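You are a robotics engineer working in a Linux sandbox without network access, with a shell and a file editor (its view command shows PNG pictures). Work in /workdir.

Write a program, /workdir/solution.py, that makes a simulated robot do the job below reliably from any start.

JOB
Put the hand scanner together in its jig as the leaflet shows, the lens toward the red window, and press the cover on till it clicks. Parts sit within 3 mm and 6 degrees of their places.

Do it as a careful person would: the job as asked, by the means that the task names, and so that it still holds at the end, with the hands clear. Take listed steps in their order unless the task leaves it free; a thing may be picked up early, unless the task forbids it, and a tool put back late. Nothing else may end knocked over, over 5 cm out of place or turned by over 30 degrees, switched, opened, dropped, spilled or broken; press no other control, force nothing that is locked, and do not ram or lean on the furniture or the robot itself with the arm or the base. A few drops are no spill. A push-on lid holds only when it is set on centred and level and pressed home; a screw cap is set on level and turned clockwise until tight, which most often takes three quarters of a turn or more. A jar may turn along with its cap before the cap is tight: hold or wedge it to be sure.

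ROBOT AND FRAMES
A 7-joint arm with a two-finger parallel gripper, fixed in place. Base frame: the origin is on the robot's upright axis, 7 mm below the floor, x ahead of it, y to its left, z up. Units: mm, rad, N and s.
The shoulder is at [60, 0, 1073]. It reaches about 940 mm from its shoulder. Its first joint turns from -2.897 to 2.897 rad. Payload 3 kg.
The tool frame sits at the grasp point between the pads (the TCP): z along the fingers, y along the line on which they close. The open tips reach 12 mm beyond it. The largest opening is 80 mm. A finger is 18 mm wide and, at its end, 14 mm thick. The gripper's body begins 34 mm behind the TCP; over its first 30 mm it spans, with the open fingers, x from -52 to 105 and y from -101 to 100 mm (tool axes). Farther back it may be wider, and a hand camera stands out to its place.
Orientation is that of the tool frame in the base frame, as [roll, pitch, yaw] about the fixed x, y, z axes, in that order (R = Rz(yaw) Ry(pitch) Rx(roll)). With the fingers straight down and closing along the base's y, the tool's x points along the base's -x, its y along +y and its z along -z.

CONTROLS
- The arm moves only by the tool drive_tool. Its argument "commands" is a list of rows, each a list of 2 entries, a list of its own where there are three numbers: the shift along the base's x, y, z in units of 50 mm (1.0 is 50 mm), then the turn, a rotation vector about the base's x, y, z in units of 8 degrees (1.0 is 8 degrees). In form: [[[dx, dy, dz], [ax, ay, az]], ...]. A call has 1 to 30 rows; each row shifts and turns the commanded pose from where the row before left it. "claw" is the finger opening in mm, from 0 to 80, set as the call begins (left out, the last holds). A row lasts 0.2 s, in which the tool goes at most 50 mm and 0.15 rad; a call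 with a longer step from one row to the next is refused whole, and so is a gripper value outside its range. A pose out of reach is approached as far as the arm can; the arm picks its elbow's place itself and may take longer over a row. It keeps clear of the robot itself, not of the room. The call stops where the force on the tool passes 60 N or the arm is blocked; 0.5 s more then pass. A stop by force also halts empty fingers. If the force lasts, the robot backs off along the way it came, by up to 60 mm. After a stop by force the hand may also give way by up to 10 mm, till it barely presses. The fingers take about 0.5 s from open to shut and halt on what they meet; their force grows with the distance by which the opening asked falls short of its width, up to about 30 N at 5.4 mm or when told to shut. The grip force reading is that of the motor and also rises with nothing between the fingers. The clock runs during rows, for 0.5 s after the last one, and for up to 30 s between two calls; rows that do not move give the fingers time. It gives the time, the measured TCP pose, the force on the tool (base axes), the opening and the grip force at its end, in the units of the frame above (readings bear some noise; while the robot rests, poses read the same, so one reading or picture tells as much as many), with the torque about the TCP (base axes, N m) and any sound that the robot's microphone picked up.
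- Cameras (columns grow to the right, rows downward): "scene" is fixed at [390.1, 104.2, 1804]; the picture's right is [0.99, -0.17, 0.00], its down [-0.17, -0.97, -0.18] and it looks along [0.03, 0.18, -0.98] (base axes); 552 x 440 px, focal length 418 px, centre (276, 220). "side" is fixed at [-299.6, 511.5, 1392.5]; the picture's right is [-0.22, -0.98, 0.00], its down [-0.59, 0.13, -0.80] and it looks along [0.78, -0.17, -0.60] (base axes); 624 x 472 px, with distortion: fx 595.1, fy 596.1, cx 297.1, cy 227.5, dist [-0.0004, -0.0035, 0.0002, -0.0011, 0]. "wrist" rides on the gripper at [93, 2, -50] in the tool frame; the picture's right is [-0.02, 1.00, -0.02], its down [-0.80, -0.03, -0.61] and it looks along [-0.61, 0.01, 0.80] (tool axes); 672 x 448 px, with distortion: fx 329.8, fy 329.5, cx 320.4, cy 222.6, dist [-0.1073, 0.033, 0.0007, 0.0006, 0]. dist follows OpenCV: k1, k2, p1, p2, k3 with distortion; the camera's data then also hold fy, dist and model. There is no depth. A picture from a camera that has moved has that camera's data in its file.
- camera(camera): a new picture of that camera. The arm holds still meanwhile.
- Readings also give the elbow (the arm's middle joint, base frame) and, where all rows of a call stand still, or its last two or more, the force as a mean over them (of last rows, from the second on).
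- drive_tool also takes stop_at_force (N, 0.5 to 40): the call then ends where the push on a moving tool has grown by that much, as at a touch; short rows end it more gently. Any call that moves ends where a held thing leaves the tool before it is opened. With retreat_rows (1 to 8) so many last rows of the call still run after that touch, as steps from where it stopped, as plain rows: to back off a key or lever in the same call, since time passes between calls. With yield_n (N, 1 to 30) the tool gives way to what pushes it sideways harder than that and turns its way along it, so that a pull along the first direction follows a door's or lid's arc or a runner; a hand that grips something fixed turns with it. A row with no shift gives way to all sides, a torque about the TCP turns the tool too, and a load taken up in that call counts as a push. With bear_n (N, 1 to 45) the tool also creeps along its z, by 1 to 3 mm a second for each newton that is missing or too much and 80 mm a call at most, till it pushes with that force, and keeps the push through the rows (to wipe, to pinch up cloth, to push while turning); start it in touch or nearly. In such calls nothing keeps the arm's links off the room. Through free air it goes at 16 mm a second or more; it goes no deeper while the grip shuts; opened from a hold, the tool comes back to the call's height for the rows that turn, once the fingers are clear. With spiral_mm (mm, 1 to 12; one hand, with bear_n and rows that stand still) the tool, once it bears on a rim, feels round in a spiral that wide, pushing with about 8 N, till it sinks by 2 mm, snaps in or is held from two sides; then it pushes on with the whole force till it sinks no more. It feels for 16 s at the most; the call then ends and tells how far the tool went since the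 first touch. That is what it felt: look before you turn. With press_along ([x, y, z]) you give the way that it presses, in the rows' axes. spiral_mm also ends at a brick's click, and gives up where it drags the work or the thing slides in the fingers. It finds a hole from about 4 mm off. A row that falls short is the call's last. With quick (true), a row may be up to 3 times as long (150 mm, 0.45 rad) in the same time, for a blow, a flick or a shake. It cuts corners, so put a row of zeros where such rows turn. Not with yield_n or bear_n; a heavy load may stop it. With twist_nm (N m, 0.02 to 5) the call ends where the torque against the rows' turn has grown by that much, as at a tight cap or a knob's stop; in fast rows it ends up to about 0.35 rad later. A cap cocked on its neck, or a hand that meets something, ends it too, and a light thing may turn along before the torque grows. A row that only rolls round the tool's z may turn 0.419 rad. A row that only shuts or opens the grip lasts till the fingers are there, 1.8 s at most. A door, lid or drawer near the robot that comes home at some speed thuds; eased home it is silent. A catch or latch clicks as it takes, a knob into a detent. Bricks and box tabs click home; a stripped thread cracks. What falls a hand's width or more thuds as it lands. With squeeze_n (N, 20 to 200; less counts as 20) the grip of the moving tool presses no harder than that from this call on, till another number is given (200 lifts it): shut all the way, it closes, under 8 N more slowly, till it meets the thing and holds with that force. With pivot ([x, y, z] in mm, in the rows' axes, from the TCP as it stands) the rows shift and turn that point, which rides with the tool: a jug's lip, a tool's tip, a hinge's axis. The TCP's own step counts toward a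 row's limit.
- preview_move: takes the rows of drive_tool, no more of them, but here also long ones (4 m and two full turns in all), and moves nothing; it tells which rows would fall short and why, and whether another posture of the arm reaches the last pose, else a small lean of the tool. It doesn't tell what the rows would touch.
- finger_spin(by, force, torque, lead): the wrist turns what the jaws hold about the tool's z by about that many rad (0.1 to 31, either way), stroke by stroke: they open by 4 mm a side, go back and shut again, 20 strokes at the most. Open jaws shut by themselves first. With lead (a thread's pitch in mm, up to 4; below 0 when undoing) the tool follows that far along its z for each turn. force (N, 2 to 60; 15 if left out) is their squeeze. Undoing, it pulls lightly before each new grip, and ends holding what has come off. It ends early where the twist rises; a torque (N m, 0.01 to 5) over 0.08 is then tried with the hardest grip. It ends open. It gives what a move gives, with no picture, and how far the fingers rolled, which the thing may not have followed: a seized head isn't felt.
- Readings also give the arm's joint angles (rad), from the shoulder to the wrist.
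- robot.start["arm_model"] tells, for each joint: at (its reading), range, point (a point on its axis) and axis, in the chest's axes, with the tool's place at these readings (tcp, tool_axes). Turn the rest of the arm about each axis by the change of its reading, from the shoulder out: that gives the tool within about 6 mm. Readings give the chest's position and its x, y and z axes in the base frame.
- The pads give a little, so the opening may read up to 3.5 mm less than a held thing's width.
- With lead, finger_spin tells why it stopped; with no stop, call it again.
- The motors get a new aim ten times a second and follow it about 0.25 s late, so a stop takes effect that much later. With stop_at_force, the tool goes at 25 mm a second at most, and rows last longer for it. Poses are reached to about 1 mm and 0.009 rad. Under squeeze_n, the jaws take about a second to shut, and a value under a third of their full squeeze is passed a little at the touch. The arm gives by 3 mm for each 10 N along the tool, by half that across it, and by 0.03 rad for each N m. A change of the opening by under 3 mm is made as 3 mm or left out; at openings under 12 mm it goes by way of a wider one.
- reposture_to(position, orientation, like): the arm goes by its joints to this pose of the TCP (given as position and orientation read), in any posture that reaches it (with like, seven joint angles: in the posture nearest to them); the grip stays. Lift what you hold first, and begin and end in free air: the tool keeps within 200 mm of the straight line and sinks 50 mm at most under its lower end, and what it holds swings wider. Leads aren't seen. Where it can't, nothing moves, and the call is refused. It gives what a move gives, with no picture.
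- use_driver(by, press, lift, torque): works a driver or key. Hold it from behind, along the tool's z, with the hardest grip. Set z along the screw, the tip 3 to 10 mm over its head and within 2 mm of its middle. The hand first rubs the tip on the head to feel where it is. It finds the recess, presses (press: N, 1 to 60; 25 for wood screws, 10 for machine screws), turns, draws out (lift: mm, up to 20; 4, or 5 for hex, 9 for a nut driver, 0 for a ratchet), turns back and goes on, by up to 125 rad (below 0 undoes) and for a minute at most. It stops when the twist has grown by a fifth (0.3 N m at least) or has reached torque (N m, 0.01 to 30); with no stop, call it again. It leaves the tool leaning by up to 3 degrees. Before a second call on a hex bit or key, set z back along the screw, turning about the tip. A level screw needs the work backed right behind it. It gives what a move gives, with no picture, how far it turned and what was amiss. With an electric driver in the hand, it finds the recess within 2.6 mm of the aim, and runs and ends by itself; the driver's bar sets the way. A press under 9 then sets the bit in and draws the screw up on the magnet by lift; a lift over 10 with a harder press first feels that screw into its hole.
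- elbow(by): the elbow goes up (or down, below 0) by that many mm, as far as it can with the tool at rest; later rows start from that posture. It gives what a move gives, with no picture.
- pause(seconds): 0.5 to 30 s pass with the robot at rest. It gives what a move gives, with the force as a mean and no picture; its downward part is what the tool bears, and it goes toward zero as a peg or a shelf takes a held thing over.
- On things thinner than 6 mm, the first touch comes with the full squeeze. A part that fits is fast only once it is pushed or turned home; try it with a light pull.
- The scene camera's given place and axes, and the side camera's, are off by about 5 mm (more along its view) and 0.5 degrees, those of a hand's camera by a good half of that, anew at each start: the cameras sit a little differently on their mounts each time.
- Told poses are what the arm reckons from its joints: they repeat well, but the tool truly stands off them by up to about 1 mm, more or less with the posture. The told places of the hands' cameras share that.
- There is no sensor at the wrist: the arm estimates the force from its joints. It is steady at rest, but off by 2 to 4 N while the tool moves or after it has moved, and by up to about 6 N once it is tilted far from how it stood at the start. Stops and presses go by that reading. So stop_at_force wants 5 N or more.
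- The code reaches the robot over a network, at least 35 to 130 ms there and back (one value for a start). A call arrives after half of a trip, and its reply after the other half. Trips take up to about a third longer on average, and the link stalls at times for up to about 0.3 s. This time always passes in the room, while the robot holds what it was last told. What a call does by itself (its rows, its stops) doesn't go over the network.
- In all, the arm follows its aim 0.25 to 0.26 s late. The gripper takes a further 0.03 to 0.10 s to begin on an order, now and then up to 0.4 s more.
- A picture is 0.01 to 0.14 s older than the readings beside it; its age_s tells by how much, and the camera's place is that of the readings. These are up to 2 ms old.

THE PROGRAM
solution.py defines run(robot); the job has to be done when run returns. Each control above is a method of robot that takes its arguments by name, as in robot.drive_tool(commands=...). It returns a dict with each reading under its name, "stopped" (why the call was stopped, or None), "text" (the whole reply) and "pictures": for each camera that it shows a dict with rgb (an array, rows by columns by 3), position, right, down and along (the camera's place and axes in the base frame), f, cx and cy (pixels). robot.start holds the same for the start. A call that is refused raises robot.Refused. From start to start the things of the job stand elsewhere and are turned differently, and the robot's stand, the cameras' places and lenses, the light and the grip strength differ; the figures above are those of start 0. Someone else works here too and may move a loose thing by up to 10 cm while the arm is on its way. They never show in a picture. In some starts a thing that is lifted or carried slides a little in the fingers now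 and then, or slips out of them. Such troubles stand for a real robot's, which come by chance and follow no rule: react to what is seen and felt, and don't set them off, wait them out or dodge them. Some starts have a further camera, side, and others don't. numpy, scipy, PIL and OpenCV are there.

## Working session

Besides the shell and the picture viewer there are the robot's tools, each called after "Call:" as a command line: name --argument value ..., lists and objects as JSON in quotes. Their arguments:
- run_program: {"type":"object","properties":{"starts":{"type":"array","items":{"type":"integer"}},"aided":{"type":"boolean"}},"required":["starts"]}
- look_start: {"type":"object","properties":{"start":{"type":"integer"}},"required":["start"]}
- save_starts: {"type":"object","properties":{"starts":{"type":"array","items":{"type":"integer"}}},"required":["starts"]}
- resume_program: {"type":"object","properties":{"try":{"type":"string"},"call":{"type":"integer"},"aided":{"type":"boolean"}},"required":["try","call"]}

Start 0 reads:
time_s: 0.0
position: [421.1, 241.0, 1073.1]
orientation: [-3.142, 0.0, -3.142]
contact_force: [0.0, 0.0, 0.0]
moment: [0.0, 0.0, 0.0]
grip_width: 80.1
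gripper_force: 0.1
joint angles: [0.56, -0.342, 0.026, 2.431, 0.01, 1.054, 0.579]
elbow: [35.1, -13.1, 1398.0]
chest position: [0.2, -0.1, 1073.0]
chest axes: [[1.0, 0.0, 0.0], [0.0, 1.0, 0.0], [0.0, 0.0, 1.0]]
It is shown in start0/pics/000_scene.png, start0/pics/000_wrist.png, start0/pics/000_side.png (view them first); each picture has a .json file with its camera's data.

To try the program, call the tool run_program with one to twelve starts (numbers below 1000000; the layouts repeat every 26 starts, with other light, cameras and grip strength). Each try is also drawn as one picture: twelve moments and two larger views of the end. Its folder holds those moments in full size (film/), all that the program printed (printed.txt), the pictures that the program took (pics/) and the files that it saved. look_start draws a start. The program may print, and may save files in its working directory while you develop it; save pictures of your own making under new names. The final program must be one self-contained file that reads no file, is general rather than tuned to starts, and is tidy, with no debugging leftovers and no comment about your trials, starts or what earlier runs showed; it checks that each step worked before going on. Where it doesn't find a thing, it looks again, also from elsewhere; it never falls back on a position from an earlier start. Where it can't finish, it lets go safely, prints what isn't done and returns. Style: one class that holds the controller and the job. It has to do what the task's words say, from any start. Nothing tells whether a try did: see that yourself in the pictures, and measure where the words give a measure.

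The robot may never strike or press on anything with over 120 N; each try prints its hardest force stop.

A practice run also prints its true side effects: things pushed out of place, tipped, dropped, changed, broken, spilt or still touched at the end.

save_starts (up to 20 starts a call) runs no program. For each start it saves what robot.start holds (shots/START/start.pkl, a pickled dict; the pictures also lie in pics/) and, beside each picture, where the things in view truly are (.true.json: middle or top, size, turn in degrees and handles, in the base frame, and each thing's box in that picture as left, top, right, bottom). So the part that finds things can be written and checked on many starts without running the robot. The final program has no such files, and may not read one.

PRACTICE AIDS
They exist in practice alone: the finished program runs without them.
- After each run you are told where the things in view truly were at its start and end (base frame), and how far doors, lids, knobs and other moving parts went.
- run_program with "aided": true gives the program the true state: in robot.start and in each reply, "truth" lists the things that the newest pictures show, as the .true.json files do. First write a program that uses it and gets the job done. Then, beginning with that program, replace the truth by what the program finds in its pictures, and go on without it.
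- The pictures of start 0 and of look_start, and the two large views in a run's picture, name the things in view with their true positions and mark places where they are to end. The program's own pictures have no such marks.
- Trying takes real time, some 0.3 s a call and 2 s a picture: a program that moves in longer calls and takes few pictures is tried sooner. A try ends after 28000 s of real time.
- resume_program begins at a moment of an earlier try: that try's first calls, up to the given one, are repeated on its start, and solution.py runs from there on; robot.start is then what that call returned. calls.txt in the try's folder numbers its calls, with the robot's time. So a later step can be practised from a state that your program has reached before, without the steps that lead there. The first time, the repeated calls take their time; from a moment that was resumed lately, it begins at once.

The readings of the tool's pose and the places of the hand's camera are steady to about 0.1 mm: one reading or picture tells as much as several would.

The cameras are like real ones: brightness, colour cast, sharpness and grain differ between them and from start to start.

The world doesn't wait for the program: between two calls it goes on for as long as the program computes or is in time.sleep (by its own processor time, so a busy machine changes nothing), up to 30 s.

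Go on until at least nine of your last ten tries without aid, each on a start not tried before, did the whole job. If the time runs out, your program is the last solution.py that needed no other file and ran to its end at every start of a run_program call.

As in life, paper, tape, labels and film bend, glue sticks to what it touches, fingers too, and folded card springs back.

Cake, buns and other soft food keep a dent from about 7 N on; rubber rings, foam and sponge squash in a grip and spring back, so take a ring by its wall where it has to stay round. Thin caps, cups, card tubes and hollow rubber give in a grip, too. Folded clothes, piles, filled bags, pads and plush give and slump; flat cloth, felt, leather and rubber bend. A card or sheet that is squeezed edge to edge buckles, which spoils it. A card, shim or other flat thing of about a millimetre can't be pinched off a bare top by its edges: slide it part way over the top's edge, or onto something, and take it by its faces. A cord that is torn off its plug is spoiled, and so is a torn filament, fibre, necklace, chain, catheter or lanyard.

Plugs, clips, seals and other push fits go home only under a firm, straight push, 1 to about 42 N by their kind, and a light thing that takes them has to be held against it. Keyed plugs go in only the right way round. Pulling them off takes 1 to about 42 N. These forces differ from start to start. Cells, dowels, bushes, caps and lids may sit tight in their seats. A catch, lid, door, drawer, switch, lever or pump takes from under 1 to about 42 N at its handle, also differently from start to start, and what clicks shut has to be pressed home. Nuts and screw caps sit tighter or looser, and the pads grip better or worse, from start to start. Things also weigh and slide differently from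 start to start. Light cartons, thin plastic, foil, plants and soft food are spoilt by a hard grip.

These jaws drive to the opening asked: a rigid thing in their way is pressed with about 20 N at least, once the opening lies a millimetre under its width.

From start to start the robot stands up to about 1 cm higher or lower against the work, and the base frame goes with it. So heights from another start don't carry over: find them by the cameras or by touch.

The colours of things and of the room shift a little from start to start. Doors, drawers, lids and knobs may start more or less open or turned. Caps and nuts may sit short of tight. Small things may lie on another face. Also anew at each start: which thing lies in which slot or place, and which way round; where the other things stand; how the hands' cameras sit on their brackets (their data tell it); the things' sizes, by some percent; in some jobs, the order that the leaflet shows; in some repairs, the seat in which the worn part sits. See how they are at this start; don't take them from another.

```bash
cd /workdir; ls -laR . | head -50; cat start0/pics/*.json
```

```text
.:
total 16
drwxr-xr-x  4 agent agent 4096 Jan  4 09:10 .
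drwxr-xr-x 22 root  root  4096 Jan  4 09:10 ..
drwxr-xr-x  2 agent agent 4096 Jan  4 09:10 pics
drwxr-xr-x  3 agent agent 4096 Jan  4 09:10 start0

./pics:
total 8
drwxr-xr-x 2 agent agent 4096 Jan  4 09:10 .
drwxr-xr-x 4 agent agent 4096 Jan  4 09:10 ..

./start0:
total 12
drwxr-xr-x 3 agent agent 4096 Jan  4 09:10 .
drwxr-xr-x 4 agent agent 4096 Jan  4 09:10 ..
drwxr-xr-x 2 agent agent 4096 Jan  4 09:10 pics

./start0/pics:
total 1188
drwxr-xr-x 2 agent agent   4096 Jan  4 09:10 .
drwxr-xr-x 3 agent agent   4096 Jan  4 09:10 ..
-rw-r--r-- 1 agent agent    196 Jan  1  1970 000_scene.json
-rw-r--r-- 1 agent agent 384694 Jan  1  1970 000_scene.png
-rw-r--r-- 1 agent agent    276 Jan  1  1970 000_side.json
-rw-r--r-- 1 agent agent 390968 Jan  1  1970 000_side.png
-rw-r--r-- 1 agent agent    271 Jan  1  1970 000_wrist.json
-rw-r--r-- 1 agent agent 417074 Jan  1  1970 000_wrist.png
{"position": [390.1, 104.2, 1804.0], "right": [0.9856, -0.1691, 0.0], "down": [-0.1663, -0.9693, -0.1814], "along": [0.0307, 0.1787, -0.9834], "f": 418.0, "cx": 276.0, "cy": 220.0, "age_s": 0.057}{"position": [-299.6, 511.5, 1392.5], "right": [-0.2177, -0.976, 0.0], "down": [-0.5865, 0.1308, -0.7993], "along": [0.7802, -0.174, -0.6009], "f": 595.1, "cx": 297.1, "cy": 227.5, "fy": 596.1, "dist": [-0.0004, -0.0035, 0.0002, -0.0011, 0], "model": "radial", "age_s": 0.065}{"position": [327.8, 242.4, 1122.9], "right": [0.0152, 0.9996, 0.023], "down": [0.7948, -0.026, 0.6063], "along": [0.6066, 0.0091, -0.7949], "f": 329.8, "cx": 320.4, "cy": 222.6, "fy": 329.5, "dist": [-0.1073, 0.033, 0.0007, 0.0006, 0], "model": "radial", "age_s": 0.043}
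```

View /workdir/start0/pics/000_scene.png

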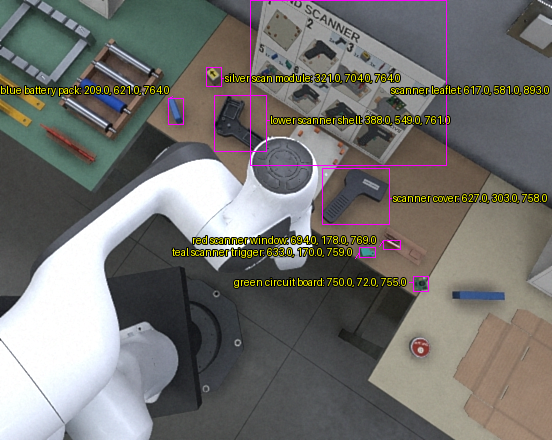

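View /workdir/start0/pics/000_wrist.png

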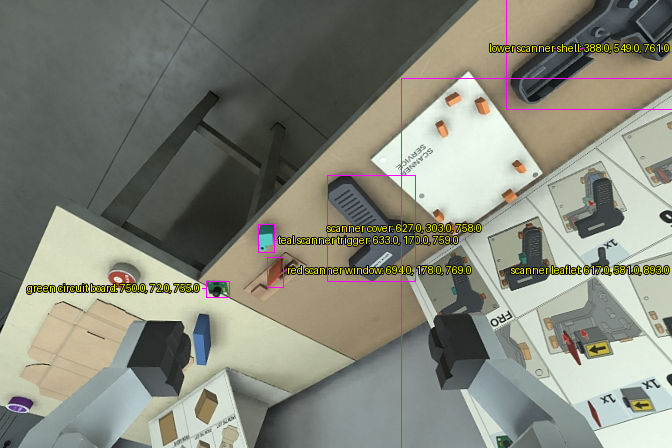

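View /workdir/start0/pics/000_side.png

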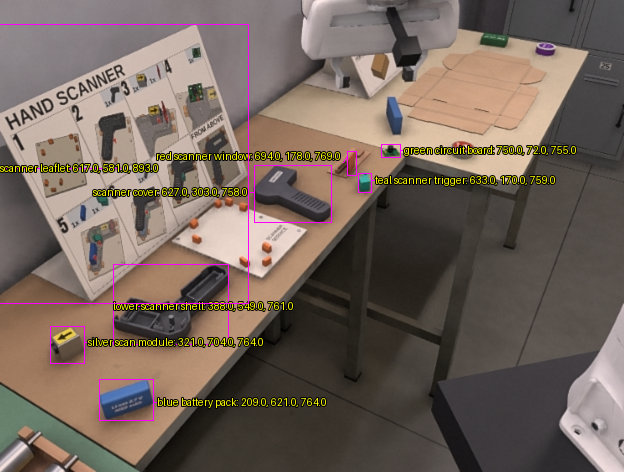

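Call:
save_starts --starts '[0,1,2,3,4,5,6,7,8,9,10,11,12]'

```text
shots/0: start.pkl, pics/000_scene.true.json, pics/000_wrist.true.json, pics/000_side.true.json
shots/1: start.pkl, pics/000_scene.true.json, pics/000_wrist.true.json, pics/000_side.true.json
shots/2: start.pkl, pics/000_scene.true.json, pics/000_wrist.true.json, pics/000_side.true.json
shots/3: start.pkl, pics/000_scene.true.json, pics/000_wrist.true.json, pics/000_side.true.json
shots/4: start.pkl, pics/000_scene.true.json, pics/000_wrist.true.json, pics/000_side.true.json
shots/5: start.pkl, pics/000_scene.true.json, pics/000_wrist.true.json, pics/000_side.true.json
shots/6: start.pkl, pics/000_scene.true.json, pics/000_wrist.true.json, pics/000_side.true.json
shots/7: start.pkl, pics/000_scene.true.json, pics/000_wrist.true.json, pics/000_side.true.json
shots/8: start.pkl, pics/000_scene.true.json, pics/000_wrist.true.json, pics/000_side.true.json
shots/9: start.pkl, pics/000_scene.true.json, pics/000_wrist.true.json, pics/000_side.true.json
shots/10: start.pkl, pics/000_scene.true.json, pics/000_wrist.true.json, pics/000_side.true.json
shots/11: start.pkl, pics/000_scene.true.json, pics/000_wrist.true.json, pics/000_side.true.json
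shots/12: start.pkl, pics/000_scene.true.json, pics/000_wrist.true.json, pics/000_side.true.json
```

```bash
cd /workdir; ls -R shots | head -40; cat shots/0/pics/*.true.json; nproc; free -g; python3 -c "import cv2, scipy, numpy; print(cv2.__version__, scipy.__version__, numpy.__version__)"; pip list 2>/dev/null
```

```text
shots:
0
1
10
11
12
2
3
4
5
6
7
8
9

shots/0:
pics
start.pkl

shots/0/pics:
000_scene.json
000_scene.png
000_scene.true.json
000_side.json
000_side.png
000_side.true.json
000_wrist.json
000_wrist.png
000_wrist.true.json

shots/1:
pics
start.pkl

shots/1/pics:
000_scene.json
000_scene.png
000_scene.true.json
000_side.json
000_side.png
{"time_s": 0.0, "things": [{"name": "lower scanner shell", "centre": [388.0, 549.0, 761.0], "size": [119.0, 160.0, 28.0], "yaw": 58.0, "tilt": 0, "foot_top_z": [747.0, 776.0], "box": [214, 95, 266, 151]}, {"name": "silver scan module", "centre": [321.0, 704.0, 764.0], "size": [36.0, 24.0, 33.0], "yaw": 120.0, "tilt": 0, "foot_top_z": [747.0, 781.0], "box": [206, 67, 221, 86]}, {"name": "blue battery pack", "centre": [209.0, 621.0, 764.0], "size": [18.0, 61.0, 34.0], "yaw": 11.0, "tilt": 0, "foot_top_z": [747.0, 782.0], "box": [168, 98, 183, 124]}, {"name": "red scanner window", "centre": [694.0, 178.0, 769.0], "size": [3.0, 35.0, 35.0], "yaw": 50.0, "tilt": 0, "foot_top_z": [751.0, 786.0], "box": [383, 240, 400, 249]}, {"name": "green circuit board", "centre": [750.0, 72.0, 755.0], "size": [33.0, 32.0, 15.0], "yaw": 87.0, "tilt": 0, "foot_top_z": [747.0, 762.0], "box": [413, 276, 428, 291]}, {"name": "teal scanner trigger", "centre": [633.0, 170.0, 759.0], "size": [34.0, 22.0, 23.0], "yaw": 177.0, "tilt": 0, "foot_top_z": [747.0, 770.0], "box": [359, 247, 375, 257]}, {"name": "scanner cover", "centre": [627.0, 303.0, 758.0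], "size": [119.0, 160.0, 22.0], "yaw": -38.0, "tilt": 0, "foot_top_z": [747.0, 769.0], "box": [322, 168, 389, 224]}, {"name": "scanner leaflet", "centre": [617.0, 581.0, 893.0], "size": [423.0, 136.0, 292.0], "yaw": -43.0, "tilt": 0, "foot_top_z": [747.0, 1039.0], "box": [250, 0, 446, 165]}]}{"time_s": 0.0, "things": [{"name": "lower scanner shell", "centre": [388.0, 549.0, 761.0], "size": [119.0, 160.0, 28.0], "yaw": 58.0, "tilt": 0, "foot_top_z": [747.0, 776.0], "box": [113, 264, 228, 344]}, {"name": "silver scan module", "centre": [321.0, 704.0, 764.0], "size": [36.0, 24.0, 33.0], "yaw": 120.0, "tilt": 0, "foot_top_z": [747.0, 781.0], "box": [50, 326, 84, 363]}, {"name": "blue battery pack", "centre": [209.0, 621.0, 764.0], "size": [18.0, 61.0, 34.0], "yaw": 11.0, "tilt": 0, "foot_top_z": [747.0, 782.0], "box": [99, 379, 153, 420]}, {"name": "red scanner window", "centre": [694.0, 178.0, 769.0], "size": [3.0, 35.0, 35.0], "yaw": 50.0, "tilt": 0, "foot_top_z": [751.0, 786.0], "box": [347, 151, 356, 175]}, {"name": "green circuit board", "centre": [750.0, 72.0, 755.0], "size": [33.0, 32.0, 15.0], "yaw": 87.0, "tilt": 0, "foot_top_z": [747.0, 762.0], "box": [381, 144, 400, 157]}, {"name": "teal scanner trigger", "centre": [633.0, 170.0, 759.0], "size": [34.0, 22.0, 23.0], "yaw": 177.0, "tilt": 0, "foot_top_z": [747.0, 770.0], "box": [358, 173, 371, 192]}, {"name": "scanner cover", "centre": [627.0, 303.0, 758.0], "size": [119.0, 160.0, 22.0], "yaw": -38.0, "tilt": 0, "foot_top_z": [747.0, 769.0], "box": [254, 165, 331, 222]}, {"name": "scanner leaflet", "centre": [617.0, 581.0, 893.0], "size": [423.0, 136.0, 292.0], "yaw": -43.0, "tilt": 0, "foot_top_z": [747.0, 1039.0], "box": [-8, 24, 248, 303]}]}{"time_s": 0.0, "things": [{"name": "lower scanner shell", "centre": [388.0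, 549.0, 761.0], "size": [119.0, 160.0, 28.0], "yaw": 58.0, "tilt": 0, "foot_top_z": [747.0, 776.0], "box": [506, -16, 676, 109]}, {"name": "silver scan module", "centre": [321.0, 704.0, 764.0], "size": [36.0, 24.0, 33.0], "yaw": 120.0, "tilt": 0, "foot_top_z": [747.0, 781.0]}, {"name": "blue battery pack", "centre": [209.0, 621.0, 764.0], "size": [18.0, 61.0, 34.0], "yaw": 11.0, "tilt": 0, "foot_top_z": [747.0, 782.0]}, {"name": "red scanner window", "centre": [694.0, 178.0, 769.0], "size": [3.0, 35.0, 35.0], "yaw": 50.0, "tilt": 0, "foot_top_z": [751.0, 786.0], "box": [267, 257, 283, 287]}, {"name": "green circuit board", "centre": [750.0, 72.0, 755.0], "size": [33.0, 32.0, 15.0], "yaw": 87.0, "tilt": 0, "foot_top_z": [747.0, 762.0], "box": [206, 281, 229, 297]}, {"name": "teal scanner trigger", "centre": [633.0, 170.0, 759.0], "size": [34.0, 22.0, 23.0], "yaw": 177.0, "tilt": 0, "foot_top_z": [747.0, 770.0], "box": [258, 224, 274, 252]}, {"name": "scanner cover", "centre": [627.0, 303.0, 758.0], "size": [119.0, 160.0, 22.0], "yaw": -38.0, "tilt": 0, "foot_top_z": [747.0, 769.0], "box": [327, 175, 415, 281]}, {"name": "scanner leaflet", "centre": [617.0, 581.0, 893.0], "size": [423.0, 136.0, 292.0], "yaw": -43.0, "tilt": 0, "foot_top_z": [747.0, 1039.0], "box": [401, 78, 676, 466]}]}2
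               total        used        free      shared  buff/cache   available
Mem:               3           0           3           0           0           3
Swap:              0           0           0
4.12.0 1.16.1 2.3.5
```

Call:
save_starts --starts '[13,14,15,16,17,18,19,20,21,22,23,24,25]'

```text
shots/13: start.pkl, pics/000_scene.true.json, pics/000_wrist.true.json, pics/000_side.true.json
shots/14: start.pkl, pics/000_scene.true.json, pics/000_wrist.true.json, pics/000_side.true.json
shots/15: start.pkl, pics/000_scene.true.json, pics/000_wrist.true.json, pics/000_side.true.json
shots/16: start.pkl, pics/000_scene.true.json, pics/000_wrist.true.json, pics/000_side.true.json
shots/17: start.pkl, pics/000_scene.true.json, pics/000_wrist.true.json, pics/000_side.true.json
shots/18: start.pkl, pics/000_scene.true.json, pics/000_wrist.true.json, pics/000_side.true.json
shots/19: start.pkl, pics/000_scene.true.json, pics/000_wrist.true.json, pics/000_side.true.json
shots/20: start.pkl, pics/000_scene.true.json, pics/000_wrist.true.json, pics/000_side.true.json
shots/21: start.pkl, pics/000_scene.true.json, pics/000_wrist.true.json, pics/000_side.true.json
shots/22: start.pkl, pics/000_scene.true.json, pics/000_wrist.true.json, pics/000_side.true.json
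shots/23: start.pkl, pics/000_scene.true.json, pics/000_wrist.true.json, pics/000_side.true.json
shots/24: start.pkl, pics/000_scene.true.json, pics/000_wrist.true.json, pics/000_side.true.json
shots/25: start.pkl, pics/000_scene.true.json, pics/000_wrist.true.json, pics/000_side.true.json
```

```bash
cd /workdir; python3 -c "
import pickle, json, numpy as np
d=pickle.load(open('shots/0/start.pkl','rb'))
def show(d,ind=0):
    for k,v in d.items():
        if isinstance(v,dict): print(' '*ind,k); show(v,ind+2)
        elif isinstance(v,np.ndarray) and v.size>20: print(' '*ind,k,v.shape,v.dtype)
        else: print(' '*ind,k,repr(v))
show(d)
for s in range(26):
    t=json.load(open(f'shots/{s}/pics/000_scene.true.json'))
    d=pickle.load(open(f'shots/{s}/start.pkl','rb'))
    print(s,d['position'],d['orientation'],list(d['pictures']), [ (p['rgb'].shape, p['f'],p['position']) for p in d['pictures'].values()])
    for x in t['things']: print('   ',x['name'],x['centre'],x['size'],x['yaw'],x['tilt'],x['foot_top_z'])
" > info.txt; head -150 info.txt
```

```text
 stopped None
 text 'time_s: 0.0\nposition: [421.1, 241.0, 1073.1]\norientation: [-3.142, 0.0, -3.142]\ncontact_force: [0.0, 0.0, 0.0]\nmoment: [0.0, 0.0, 0.0]\ngrip_width: 80.1\ngripper_force: 0.1\njoint angles: [0.56, -0.342, 0.026, 2.431, 0.01, 1.054, 0.579]\nelbow: [35.1, -13.1, 1398.0]\nchest position: [0.2, -0.1, 1073.0]\nchest axes: [[1.0, 0.0, 0.0], [0.0, 1.0, 0.0], [0.0, 0.0, 1.0]]'
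 time_s 0.0
 position [421.1, 241.0, 1073.1]
 orientation [-3.142, 0.0, -3.142]
 contact_force [0.0, 0.0, 0.0]
 moment [0.0, 0.0, 0.0]
 grip_width 80.1
 gripper_force 0.1
 joint angles [0.56, -0.342, 0.026, 2.431, 0.01, 1.054, 0.579]
 elbow [35.1, -13.1, 1398.0]
 chest position [0.2, -0.1, 1073.0]
 chest axes [[1.0, 0.0, 0.0], [0.0, 1.0, 0.0], [0.0, 0.0, 1.0]]
 pictures
   scene
     position array([ 390.1,  104.2, 1804. ])
     right array([ 0.9856, -0.1691,  0.    ])
     down array([-0.1663, -0.9693, -0.1814])
     along array([ 0.0307,  0.1787, -0.9834])
     f 418.0
     cx 276.0
     cy 220.0
     age_s 0.057
     rgb (440, 552, 3) uint8
   wrist
     position array([ 327.8,  242.4, 1122.9])
     right array([0.0152, 0.9996, 0.023 ])
     down array([ 0.7948, -0.026 ,  0.6063])
     along array([ 0.6066,  0.0091, -0.7949])
     f 329.8
     cx 320.4
     cy 222.6
     fy 329.5
     dist array([-0.1073,  0.033 ,  0.0007,  0.0006,  0.    ])
     model 'radial'
     age_s 0.043
     rgb (448, 672, 3) uint8
   side
     position array([-299.6,  511.5, 1392.5])
     right array([-0.2177, -0.976 ,  0.    ])
     down array([-0.5865,  0.1308, -0.7993])
     along array([ 0.7802, -0.174 , -0.6009])
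     f 595.1
     cx 297.1
     cy 227.5
     fy 596.1
     dist array([-0.0004, -0.0035,  0.0002, -0.0011,  0.    ])
     model 'radial'
     age_s 0.065
     rgb (472, 624, 3) uint8
 arm_model
   at [0.56043, -0.34243, 0.02635, 2.43055, 0.01047, 1.054, 0.5798]
   range [[-2.86234, 2.86234], [-1.72788, 1.72788], [-2.86234, 2.86234], [0.10472, 3.03687], [-2.86234, 2.86234], [-0.57596, 3.12414], [-3.64774, 2.07694]]
   point [[60.0, 0.0, 0.0], [60.0, 0.0, 0.0], [-29.9, -56.4, 297.7], [34.8, -13.3, 325.3], [347.6, 192.7, 207.1], [347.6, 192.7, 207.1], [421.1, 241.0, 100.1]]
   axis [[0.0, 0.0, 1.0], [-0.5315, 0.847, 0.0], [-0.2844, -0.1785, 0.942], [-0.5523, 0.8336, -0.0088], [0.7269, 0.4764, -0.4946], [-0.548, 0.8365, 0.0003], [-0.0007, -0.0001, -1.0]]
   slides [False, False, False, False, False, False, False]
   tcp [421.0, 240.9, 0.1]
   tool_axes [[-1.0, -0.0002, 0.0007], [-0.0002, 1.0, -0.0001], [-0.0007, -0.0001, -1.0]]
0 [421.1, 241.0, 1073.1] [-3.142, 0.0, -3.142] ['scene', 'wrist', 'side'] [((440, 552, 3), 418.0, array([ 390.1,  104.2, 1804. ])), ((448, 672, 3), 329.8, array([ 327.8,  242.4, 1122.9])), ((472, 624, 3), 595.1, array([-299.6,  511.5, 1392.5]))]
    lower scanner shell [388.0, 549.0, 761.0] [119.0, 160.0, 28.0] 58.0 0 [747.0, 776.0]
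    silver scan module [321.0, 704.0, 764.0] [36.0, 24.0, 33.0] 120.0 0 [747.0, 781.0]
    blue battery pack [209.0, 621.0, 764.0] [18.0, 61.0, 34.0] 11.0 0 [747.0, 782.0]
    red scanner window [694.0, 178.0, 769.0] [3.0, 35.0, 35.0] 50.0 0 [751.0, 786.0]
    green circuit board [750.0, 72.0, 755.0] [33.0, 32.0, 15.0] 87.0 0 [747.0, 762.0]
    teal scanner trigger [633.0, 170.0, 759.0] [34.0, 22.0, 23.0] 177.0 0 [747.0, 770.0]
    scanner cover [627.0, 303.0, 758.0] [119.0, 160.0, 22.0] -38.0 0 [747.0, 769.0]
    scanner leaflet [617.0, 581.0, 893.0] [423.0, 136.0, 292.0] -43.0 0 [747.0, 1039.0]
1 [438.3, 206.6, 991.2] [3.141, -0.002, 3.14] ['scene', 'wrist', 'side'] [((440, 552, 3), 440.9, array([ 369.9,  549.7, 1787.6])), ((448, 672, 3), 333.8, array([ 346.7,  204. , 1042. ])), ((472, 624, 3), 642.3, array([-662. ,  370.4, 1578.5]))]
    lower scanner shell [501.0, 381.0, 750.0] [138.0, 185.0, 33.0] -47.0 0 [733.0, 766.0]
    silver scan module [49.0, 628.0, 753.0] [42.0, 28.0, 39.0] 83.0 0 [733.0, 772.0]
    blue battery pack [261.0, 788.0, 753.0] [20.0, 71.0, 40.0] -75.0 0 [733.0, 773.0]
    red scanner window [543.0, 252.0, 758.0] [3.0, 41.0, 41.0] 64.0 0 [738.0, 778.0]
    green circuit board [660.0, 462.0, 742.0] [39.0, 37.0, 17.0] -97.0 0 [733.0, 750.0]
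    teal scanner trigger [704.0, 271.0, 747.0] [39.0, 25.0, 27.0] 54.0 0 [733.0, 760.0]
    scanner cover [185.0, 618.0, 746.0] [138.0, 185.0, 26.0] -136.0 0 [733.0, 759.0]
    shoelace pack [650.0, 136.0, 743.0] [94.0, 39.0, 19.0] 24.0 0 [733.0, 752.0]
    button tin [553.0, -64.0, 743.0] [49.0, 49.0, 19.0] -89.0 180 [733.0, 752.0]Traceback (most recent call last):
  File "<string>", line 14, in <module>
    for x in t['things']: print('   ',x['name'],x['centre'],x['size'],x['yaw'],x['tilt'],x['foot_top_z'])
                                                            ~^^^^^^^^
KeyError: 'size'
```

```bash
cd /workdir; python3 -c "
import pickle, json, numpy as np
for s in range(26):
    d=pickle.load(open(f'shots/{s}/start.pkl','rb'))
    th={}
    for c in d['pictures']:
        t=json.load(open(f'shots/{s}/pics/000_{c}.true.json'))
        for x in t['things']: th[x['name']]=x
    print(s,d['position'],d['orientation'], [ (k,p['f'],list(p['position'].round())) for k,p in d['pictures'].items() if k=='scene'][0][1:][0], d['pictures']['scene']['position'])
    for n,x in th.items():
        if any(w in n for w in ['scan','battery pack','circuit']): print('   ',x['name'][-14:],[int(v) for v in x['centre']],[int(v) for v in x.get('size',[])],x.get('yaw'),x.get('tilt'),x.get('foot_top_z'), {k:v for k,v in x.items() if k not in ('name','centre','size','yaw','tilt','foot_top_z','box')} or '')
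    print('    other:',[n for n in th if not any(w in n for w in ['scan','battery pack','circuit'])])
" > info.txt; cat info.txt
```

```text
0 [421.1, 241.0, 1073.1] [-3.142, 0.0, -3.142] 418.0 [ 390.1  104.2 1804. ]
     scanner shell [388, 549, 761] [119, 160, 28] 58.0 0 [747.0, 776.0] 
    er scan module [321, 704, 764] [36, 24, 33] 120.0 0 [747.0, 781.0] 
    e battery pack [209, 621, 764] [18, 61, 34] 11.0 0 [747.0, 782.0] 
    scanner window [694, 178, 769] [3, 35, 35] 50.0 0 [751.0, 786.0] 
     circuit board [750, 72, 755] [33, 32, 15] 87.0 0 [747.0, 762.0] 
    canner trigger [633, 170, 759] [34, 22, 23] 177.0 0 [747.0, 770.0] 
    scanner cover [627, 303, 758] [119, 160, 22] -38.0 0 [747.0, 769.0] 
    canner leaflet [617, 581, 893] [423, 136, 292] -43.0 0 [747.0, 1039.0] 
    other: []
1 [438.3, 206.6, 991.2] [3.141, -0.002, 3.14] 440.9 [ 369.9  549.7 1787.6]
     scanner shell [501, 381, 750] [138, 185, 33] -47.0 0 [733.0, 766.0] 
    er scan module [49, 628, 753] [42, 28, 39] 83.0 0 [733.0, 772.0] 
    e battery pack [261, 788, 753] [20, 71, 40] -75.0 0 [733.0, 773.0] 
    scanner window [543, 252, 758] [3, 41, 41] 64.0 0 [738.0, 778.0] 
     circuit board [660, 462, 742] [39, 37, 17] -97.0 0 [733.0, 750.0] 
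    canner trigger [704, 271, 747] [39, 25, 27] 54.0 0 [733.0, 760.0] 
    scanner cover [185, 618, 746] [138, 185, 26] -136.0 0 [733.0, 759.0] 
    other: ['shoelace pack', 'button tin', 'brown order box inner wall']
2 [351.4, 406.9, 1035.8] [3.141, 0.0, 3.141] 563.5 [ 733.6   -4.5 2103.7]
     scanner shell [406, 509, 752] [127, 171, 30] 35.0 0 [737.0, 767.0] 
    er scan module [297, 622, 755] [39, 26, 36] -92.0 0 [737.0, 773.0] 
    e battery pack [375, 725, 755] [19, 66, 37] 33.0 0 [737.0, 774.0] 
    scanner window [589, 65, 760] [3, 38, 38] 24.0 0 [741.0, 779.0] 
     circuit board [670, 68, 745] [36, 34, 16] 70.0 0 [737.0, 753.0] 
    canner trigger [761, 93, 749] [36, 23, 25] 174.0 0 [737.0, 762.0] 
    scanner cover [582, 191, 749] [127, 171, 24] 97.0 0 [737.0, 761.0] 
    canner leaflet [644, 455, 887] [434, 140, 300] -58.0 0 [737.0, 1037.0] 
    other: []
3 [425.8, 15.4, 1076.5] [3.142, 0.0, -3.142] 435.1 [ 396.8   69.4 1748.7]
     scanner shell [654, 342, 755] [128, 172, 30] 100.0 0 [740.0, 770.0] 
    er scan module [769, 206, 758] [39, 26, 36] 46.0 0 [740.0, 776.0] 
    e battery pack [438, 768, 758] [19, 66, 37] -63.0 0 [740.0, 777.0] 
    scanner window [661, 211, 763] [3, 38, 38] 50.0 0 [744.0, 782.0] 
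     circuit board [762, 140, 748] [36, 34, 16] 148.0 0 [740.0, 756.0] 
    canner trigger [266, 676, 752] [36, 23, 25] 131.0 0 [740.0, 765.0] 
    scanner cover [348, 575, 752] [128, 172, 24] -109.0 0 [740.0, 764.0] 
    other: ['button tin']
4 [430.0, 94.5, 1003.8] [-3.141, 0.0, -3.141] 604.4 [ 114.2  186.7 2110. ]
     scanner shell [367, 605, 761] [120, 161, 28] 44.0 0 [747.0, 776.0] 
    er scan module [384, 784, 764] [36, 24, 34] -169.0 0 [747.0, 781.0] 
    e battery pack [780, 298, 764] [18, 62, 35] 1.0 0 [747.0, 782.0] 
    scanner window [586, 174, 769] [3, 35, 35] 50.0 0 [751.0, 786.0] 
     circuit board [694, 231, 755] [34, 32, 15] -92.0 0 [747.0, 762.0] 
    canner trigger [302, 756, 759] [34, 22, 23] 97.0 0 [747.0, 771.0] 
    scanner cover [530, 289, 758] [120, 161, 22] -64.0 0 [747.0, 770.0] 
    other: ['button tin', 'shoelace pack', 'brown order box inner wall']
5 [314.8, 463.3, 1079.4] [3.14, 0.0, 3.141] 570.5 [ 663.8  382.2 2100.6]
     scanner shell [154, 627, 761] [131, 177, 31] -39.0 0 [746.0, 777.0] 
    er scan module [655, 399, 764] [40, 27, 37] -1.0 0 [746.0, 783.0] 
    e battery pack [108, 788, 765] [20, 68, 38] -92.0 0 [746.0, 784.0] 
    scanner window [496, 293, 769] [3, 39, 39] 56.0 0 [750.0, 789.0] 
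     circuit board [638, 335, 754] [37, 35, 16] 150.0 0 [746.0, 762.0] 
    canner trigger [37, 716, 758] [37, 24, 26] 136.0 0 [746.0, 771.0] 
    scanner cover [424, 396, 758] [131, 177, 25] -179.0 0 [746.0, 770.0] 
    canner leaflet [421, 669, 884] [400, 129, 276] -37.0 0 [746.0, 1022.0] 
    other: ['light switch rocker']
6 [13.7, 397.3, 1032.7] [3.14, 0.0, 3.142] 444.3 [ 257.   410.6 1857.3]
     scanner shell [283, 566, 755] [123, 166, 29] 15.0 0 [741.0, 770.0] 
    er scan module [62, 700, 758] [38, 25, 35] -129.0 0 [740.0, 775.0] 
    e battery pack [170, 650, 758] [18, 64, 36] 96.0 0 [740.0, 776.0] 
    scanner window [650, 298, 763] [3, 37, 37] 66.0 0 [744.0, 781.0] 
     circuit board [636, 256, 748] [35, 33, 15] 170.0 0 [740.0, 756.0] 
    canner trigger [786, 497, 753] [35, 23, 24] -90.0 0 [740.0, 765.0] 
    scanner cover [541, 411, 752] [123, 166, 23] -29.0 0 [740.0, 764.0] 
    other: ['red end stop', 'steel roller', 'blue brake roller']
7 [417.6, 252.9, 1035.1] [3.142, 0.0, -3.142] 604.4 [ 391.3  510.8 2120. ]
     scanner shell [300, 422, 760] [126, 169, 30] -64.0 0 [745.0, 775.0] 
    er scan module [373, 233, 770] [38, 26, 35] 71.0 0 [752.0, 788.0] 
    e battery pack [232, 583, 763] [19, 65, 36] 108.0 0 [745.0, 781.0] 
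    scanner window [516, 28, 767] [3, 37, 37] 35.0 0 [749.0, 786.0] 
     circuit board [699, 185, 752] [35, 33, 16] -143.0 0 [745.0, 760.0] 
    canner trigger [304, 621, 757] [36, 23, 25] -169.0 0 [745.0, 769.0] 
    scanner cover [487, 195, 756] [126, 169, 24] -46.0 0 [745.0, 768.0] 
    canner leaflet [543, 432, 885] [405, 131, 280] -54.0 0 [745.0, 1025.0] 
    other: ['light switch rocker']
8 [401.0, 88.6, 1064.2] [-3.141, 0.002, 3.142] 458.4 [ 307.8  181.4 1802.6]
     scanner shell [376, 536, 760] [121, 163, 29] -27.0 0 [745.0, 774.0] 
    er scan module [382, 790, 762] [37, 25, 34] -25.0 0 [745.0, 779.0] 
    e battery pack [249, 665, 763] [18, 62, 35] -30.0 0 [745.0, 780.0] 
    scanner window [639, 181, 767] [3, 36, 36] 30.0 0 [749.0, 785.0] 
     circuit board [772, 155, 753] [34, 32, 15] 32.0 0 [745.0, 761.0] 
    canner trigger [792, 265, 757] [34, 22, 24] 134.0 0 [745.0, 769.0] 
    scanner cover [566, 313, 757] [121, 163, 23] -40.0 0 [745.0, 768.0] 
    other: ['button tin']
9 [422.1, 191.1, 1062.8] [-3.14, 0.004, -3.136] 532.4 [ 344.9  138.  1808.6]
     scanner shell [709, 478, 751] [128, 172, 30] 112.0 0 [736.0, 766.0] 
    er scan module [463, 397, 754] [39, 26, 36] 42.0 0 [736.0, 772.0] 
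    e battery pack [151, 793, 754] [19, 66, 37] 58.0 0 [736.0, 773.0] 
    scanner window [560, 318, 759] [3, 38, 38] 36.0 0 [740.0, 778.0] 
     circuit board [357, 583, 752] [36, 34, 16] -76.0 0 [744.0, 760.0] 
    canner trigger [4, 722, 748] [36, 23, 25] 4.0 0 [736.0, 761.0] 
    scanner cover [182, 635, 748] [128, 172, 24] 46.0 0 [736.0, 760.0] 
    other: ['button tin', 'shoelace pack']
10 [384.1, 407.3, 1055.0] [3.142, 0.0, 3.14] 410.0 [ 396.7  398.7 1842.3]
     scanner shell [338, 529, 758] [136, 183, 32] 164.0 0 [742.0, 775.0] 
    er scan module [787, 170, 761] [41, 28, 38] 172.0 0 [742.0, 780.0] 
    e battery pack [230, 638, 762] [20, 70, 39] 32.0 0 [742.0, 781.0] 
    scanner window [659, 185, 767] [3, 40, 40] 48.0 0 [746.0, 787.0] 
     circuit board [715, 74, 751] [38, 36, 17] 137.0 0 [742.0, 759.0] 
    canner trigger [241, 724, 755] [38, 25, 27] -33.0 0 [742.0, 769.0] 
    scanner cover [603, 283, 755] [136, 183, 26] 130.0 0 [742.0, 768.0] 
    canner leaflet [627, 550, 892] [433, 140, 299] -44.0 0 [742.0, 1041.0] 
    other: []
11 [397.8, 111.7, 1005.6] [3.141, 0.002, -3.138] 479.8 [ 332.   311.1 1815.6]
     scanner shell [572, 201, 753] [133, 179, 32] -53.0 0 [737.0, 769.0] 
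    er scan module [749, 227, 756] [40, 27, 37] -70.0 0 [737.0, 774.0] 
    e battery pack [357, 657, 756] [20, 69, 38] -30.0 0 [737.0, 775.0] 
    scanner window [642, 109, 761] [3, 39, 39] 45.0 0 [741.0, 781.0] 
     circuit board [783, 291, 745] [37, 35, 17] 89.0 0 [737.0, 754.0] 
    canner trigger [221, 664, 750] [38, 24, 26] -175.0 0 [737.0, 763.0] 
    scanner cover [313, 495, 750] [133, 179, 25] 57.0 0 [737.0, 762.0] 
    canner leaflet [575, 498, 887] [433, 140, 299] -41.0 0 [737.0, 1036.0] 
    other: []
12 [467.1, 254.6, 1046.3] [-3.141, 0.0, 3.142] 558.8 [ 203.3  818.5 2098.6]
     scanner shell [311, 560, 756] [125, 168, 30] -29.0 0 [741.0, 771.0] 
    er scan module [203, 735, 758] [38, 25, 35] 0.0 0 [741.0, 776.0] 
    e battery pack [289, 808, 759] [19, 65, 36] 140.0 0 [741.0, 777.0] 
    scanner window [581, 200, 763] [3, 37, 37] 53.0 0 [745.0, 782.0] 
     circuit board [763, 205, 749] [35, 33, 16] -85.0 0 [741.0, 756.0] 
    canner trigger [580, 118, 753] [35, 23, 24] 156.0 0 [741.0, 765.0] 
    scanner cover [528, 325, 752] [125, 168, 23] -53.0 0 [741.0, 764.0] 
    canner leaflet [581, 558, 893] [442, 143, 305] -48.0 0 [741.0, 1046.0] 
    other: ['light switch rocker']
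13 [388.0, 134.4, 1082.1] [-3.141, 0.0, 3.14] 472.0 [  41.   343.2 1797.8]
     scanner shell [237, 621, 751] [124, 167, 30] -24.0 0 [736.0, 766.0] 
    er scan module [656, 480, 753] [38, 25, 35] 40.0 0 [736.0, 771.0] 
    e battery pack [116, 728, 754] [18, 64, 36] -95.0 0 [736.0, 772.0] 
    scanner window [623, 382, 758] [3, 37, 37] 47.0 0 [740.0, 777.0] 
     circuit board [788, 450, 744] [35, 33, 16] -54.0 0 [736.0, 752.0] 
    canner trigger [152, 827, 748] [35, 23, 24] 6.0 0 [736.0, 760.0] 
    scanner cover [514, 451, 748] [124, 167, 23] -52.0 0 [736.0, 759.0] 
    other: []
14 [423.9, -113.0, 995.9] [3.141, 0.0, -3.14] 538.5 [ 215.5  124.5 1795.7]
     scanner shell [341, 498, 751] [121, 163, 29] 20.0 0 [737.0, 766.0] 
    er scan module [230, 649, 754] [37, 25, 34] 20.0 0 [737.0, 771.0] 
    e battery pack [749, 193, 754] [18, 63, 35] -92.0 0 [737.0, 772.0] 
    scanner window [561, 90, 759] [3, 36, 36] 33.0 0 [741.0, 777.0] 
     circuit board [775, 90, 744] [34, 32, 15] -75.0 0 [737.0, 752.0] 
    canner trigger [441, 679, 749] [34, 22, 24] 79.0 0 [737.0, 761.0] 
    scanner cover [538, 203, 748] [121, 163, 23] -46.0 0 [737.0, 760.0] 
    other: ['button tin', 'shoelace pack', 'brown order box inner wall', 'brown order box wall top', 'brown order box right front ear', 'brown order box front wall', 'brown order box left front ear']
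15 [252.5, 389.6, 1011.6] [3.141, 0.0, 3.141] 558.8 [ 348.3  -27.7 1732.2]
     scanner shell [350, 451, 747] [119, 160, 28] -64.0 0 [733.0, 761.0] 
    er scan module [242, 538, 749] [36, 24, 34] -107.0 0 [733.0, 766.0] 
    e battery pack [298, 633, 750] [18, 61, 34] -96.0 0 [733.0, 767.0] 
    scanner window [636, 72, 754] [3, 35, 35] 56.0 0 [736.0, 772.0] 
     circuit board [772, 168, 740] [34, 32, 15] 83.0 0 [733.0, 748.0] 
    canner trigger [682, 160, 744] [34, 22, 23] 21.0 0 [733.0, 756.0] 
    scanner cover [576, 243, 744] [119, 160, 22] 164.0 0 [733.0, 755.0] 
    canner leaflet [649, 446, 870] [398, 128, 275] -51.0 0 [733.0, 1008.0] 
    other: ['blue brake roller', 'steel roller']
16 [394.5, 396.8, 1052.9] [-3.14, 0.0, -3.14] 427.9 [ 277.4  177.3 1812.4]
     scanner shell [15, 498, 750] [121, 162, 29] -86.0 0 [735.0, 764.0] 
    er scan module [174, 404, 752] [37, 25, 34] -177.0 0 [735.0, 769.0] 
    e battery pack [66, 767, 753] [18, 62, 35] -125.0 0 [735.0, 770.0] 
    scanner window [504, 146, 757] [3, 36, 36] 42.0 0 [739.0, 775.0] 
     circuit board [598, 353, 743] [34, 32, 15] -28.0 0 [735.0, 751.0] 
    canner trigger [341, 233, 747] [34, 22, 24] -151.0 0 [735.0, 759.0] 
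    scanner cover [453, 282, 747] [121, 162, 23] 45.0 0 [735.0, 758.0] 
    canner leaflet [404, 524, 877] [410, 132, 283] -36.0 0 [735.0, 1019.0] 
    other: ['light switch rocker']
17 [353.2, 397.5, 1059.0] [-3.142, 0.002, -3.138] 489.5 [ 477.8  116.9 1738.7]
     scanner shell [713, 301, 756] [119, 160, 28] 132.0 0 [742.0, 770.0] 
    er scan module [435, 720, 758] [36, 24, 34] 88.0 0 [742.0, 775.0] 
    e battery pack [390, 681, 759] [18, 62, 34] 62.0 0 [742.0, 776.0] 
    scanner window [761, 147, 763] [3, 35, 35] 59.0 0 [745.0, 781.0] 
     circuit board [820, 163, 749] [34, 32, 15] 140.0 0 [742.0, 757.0] 
    canner trigger [660, 416, 761] [34, 22, 23] 116.0 0 [749.0, 772.0] 
    scanner cover [464, 543, 753] [119, 160, 22] -136.0 0 [742.0, 764.0] 
    canner leaflet [699, 579, 881] [404, 131, 280] -50.0 0 [742.0, 1021.0] 
    other: []
18 [161.0, 407.6, 1094.4] [3.142, 0.0, -3.14] 604.4 [  97.1  181.  2119.7]
     scanner shell [438, 618, 765] [135, 181, 32] -34.0 0 [749.0, 782.0] 
    er scan module [353, 740, 768] [41, 27, 38] -53.0 0 [749.0, 787.0] 
    e battery pack [236, 751, 769] [20, 70, 39] 40.0 0 [749.0, 788.0] 
    scanner window [679, 256, 774] [3, 40, 40] 24.0 0 [754.0, 794.0] 
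     circuit board [822, 375, 758] [38, 36, 17] -90.0 0 [749.0, 766.0] 
    canner trigger [632, 224, 765] [38, 25, 26] 73.0 7 [749.0, 780.0] 
    scanner cover [589, 399, 762] [135, 181, 25] 163.0 0 [749.0, 775.0] 
    other: []
19 [280.7, 443.2, 1047.1] [-3.14, -0.002, -3.141] 496.8 [ 661.6  153.9 2174.8]
     scanner shell [466, 280, 756] [134, 180, 32] 134.0 0 [740.0, 772.0] 
    er scan module [293, 806, 759] [41, 27, 38] 69.0 0 [740.0, 778.0] 
    e battery pack [130, 710, 759] [20, 69, 39] -170.0 0 [740.0, 779.0] 
    scanner window [473, 132, 764] [3, 40, 40] 35.0 0 [744.0, 784.0] 
     circuit board [711, 139, 748] [38, 36, 17] 87.0 0 [740.0, 757.0] 
    canner trigger [638, 207, 753] [38, 25, 26] 117.0 0 [740.0, 766.0] 
    scanner cover [299, 543, 752] [134, 180, 25] 119.0 0 [740.0, 765.0] 
    canner leaflet [511, 554, 885] [421, 136, 291] -58.0 0 [740.0, 1031.0] 
    other: []
20 [360.9, 427.9, 1071.0] [-3.141, 0.0, -3.142] 584.3 [ 322.   479.7 2108.7]
     scanner shell [439, 625, 746] [128, 172, 31] -43.0 0 [730.0, 761.0] 
    er scan module [539, 465, 756] [39, 26, 36] -47.0 0 [738.0, 774.0] 
    e battery pack [378, 715, 749] [19, 66, 37] -148.0 0 [730.0, 767.0] 
    scanner window [742, 235, 753] [3, 38, 38] 40.0 0 [734.0, 772.0] 
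     circuit board [841, 276, 738] [36, 34, 16] -65.0 0 [730.0, 746.0] 
    canner trigger [395, 786, 743] [36, 24, 25] -127.0 0 [730.0, 755.0] 
    scanner cover [679, 357, 742] [128, 172, 24] -48.0 0 [730.0, 754.0] 
    other: []
21 [454.8, -168.0, 1039.2] [3.142, 0.0, -3.142] 562.1 [3.143e+02 5.000e-01 1.815e+03]
     scanner shell [513, 336, 748] [137, 183, 33] -42.0 0 [732.0, 764.0] 
    er scan module [465, 461, 751] [42, 28, 38] 49.0 0 [732.0, 770.0] 
    e battery pack [546, 598, 751] [20, 70, 39] 127.0 0 [732.0, 771.0] 
    scanner window [792, -33, 756] [3, 41, 41] 36.0 0 [736.0, 776.0] 
     circuit board [844, -4, 742] [38, 36, 17] 17.0 7 [732.0, 753.0] 
    canner trigger [923, -84, 745] [39, 25, 27] -178.0 0 [732.0, 758.0] 
    scanner cover [744, 103, 744] [137, 183, 26] -161.0 0 [732.0, 757.0] 
    other: []
22 [553.6, -22.4, 990.6] [-3.142, 0.0, 3.142] 604.4 [  74.4  164.6 2108.5]
     scanner shell [351, 544, 750] [138, 185, 33] -25.0 0 [734.0, 767.0] 
    er scan module [781, 286, 753] [42, 28, 39] -58.0 0 [734.0, 773.0] 
    e battery pack [388, 731, 754] [20, 71, 40] -2.0 0 [734.0, 774.0] 
    scanner window [694, 228, 759] [3, 41, 41] 52.0 0 [738.0, 779.0] 
     circuit board [862, 300, 743] [39, 37, 17] 25.0 0 [734.0, 751.0] 
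    canner trigger [238, 682, 747] [39, 25, 27] 84.0 0 [734.0, 761.0] 
    scanner cover [613, 338, 747] [138, 185, 26] -164.0 0 [734.0, 760.0] 
    other: ['button tin', 'shoelace pack', 'brown order box inner wall', 'brown order box right front ear', 'brown order box wall top', 'brown order box front wall']
23 [295.3, 475.6, 1076.5] [-3.141, 0.0, 3.141] 538.3 [ 300.7   66.9 1735.6]
     scanner shell [410, 696, 756] [121, 163, 29] 30.0 0 [741.0, 770.0] 
    er scan module [235, 644, 758] [37, 25, 34] -115.0 0 [741.0, 775.0] 
    e battery pack [356, 446, 759] [18, 62, 35] -72.0 0 [741.0, 776.0] 
    scanner window [602, 85, 763] [3, 36, 36] 28.0 0 [745.0, 781.0] 
     circuit board [759, 252, 749] [34, 32, 15] 7.0 0 [741.0, 756.0] 
    canner trigger [616, 181, 753] [34, 22, 24] 27.0 0 [741.0, 765.0] 
    scanner cover [551, 237, 752] [121, 163, 23] -50.0 0 [741.0, 764.0] 
    canner leaflet [612, 464, 884] [414, 134, 286] -54.0 0 [741.0, 1027.0] 
    other: []
24 [390.9, -9.6, 1077.4] [3.141, 0.0, -3.142] 492.1 [ 238.9  237.  1824.5]
     scanner shell [305, 478, 746] [120, 161, 29] 7.0 0 [731.0, 760.0] 
    er scan module [244, 731, 748] [37, 24, 34] 74.0 0 [731.0, 765.0] 
    e battery pack [119, 561, 749] [18, 62, 35] 156.0 0 [731.0, 766.0] 
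    scanner window [587, 158, 753] [3, 36, 36] 43.0 0 [735.0, 771.0] 
     circuit board [761, 211, 739] [34, 32, 15] 3.0 0 [731.0, 746.0] 
    canner trigger [336, 324, 743] [34, 22, 23] -19.0 0 [731.0, 755.0] 
    scanner cover [534, 267, 743] [120, 161, 23] -41.0 0 [731.0, 754.0] 
    other: ['button tin']
25 [412.7, 207.3, 985.3] [3.141, 0.0, -3.14] 408.7 [ 331.6  653.6 1830.2]
     scanner shell [325, 821, 754] [127, 171, 30] 143.0 0 [738.0, 769.0] 
    er scan module [236, 691, 756] [39, 26, 36] -110.0 0 [738.0, 774.0] 
    e battery pack [346, 600, 757] [19, 66, 37] -113.0 0 [738.0, 775.0] 
    scanner window [586, 237, 761] [3, 38, 38] 41.0 0 [742.0, 780.0] 
     circuit board [620, 132, 746] [36, 34, 16] 52.0 0 [738.0, 754.0] 
    canner trigger [581, 184, 751] [36, 23, 25] 145.0 0 [738.0, 763.0] 
    scanner cover [525, 344, 750] [127, 171, 24] -165.0 0 [739.0, 762.0] 
    canner leaflet [574, 608, 888] [433, 140, 299] -49.0 0 [739.0, 1038.0] 
    other: ['button tin', 'shoelace pack']
```

```bash
cd /workdir; mkdir -p v; cat > mont.py <<'E'
import sys, cv2, numpy as np
def mont(files, cols, out, scale=1.0):
    ims=[cv2.imread(f) if isinstance(f,str) else f for f in files]
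    if scale!=1: ims=[cv2.resize(i,None,fx=scale,fy=scale,interpolation=cv2.INTER_CUBIC if scale>1 else cv2.INTER_AREA) for i in ims]
    h=max(i.shape[0] for i in ims); w=max(i.shape[1] for i in ims)
    rows=(len(ims)+cols-1)//cols
    M=np.zeros((rows*h,cols*w,3),np.uint8)
    for k,i in enumerate(ims):
        M[k//cols*h:k//cols*h+i.shape[0],k%cols*w:k%cols*w+i.shape[1]]=i
    cv2.imwrite(out,M)
if __name__=='__main__':
    mont(sys.argv[4:],int(sys.argv[2]),sys.argv[1],float(sys.argv[3]))
E
python3 mont.py v/a.png 3 1 shots/{1,2,3,4,5,6,7,8,9}/pics/000_scene.png
```

```text
(no output)
```

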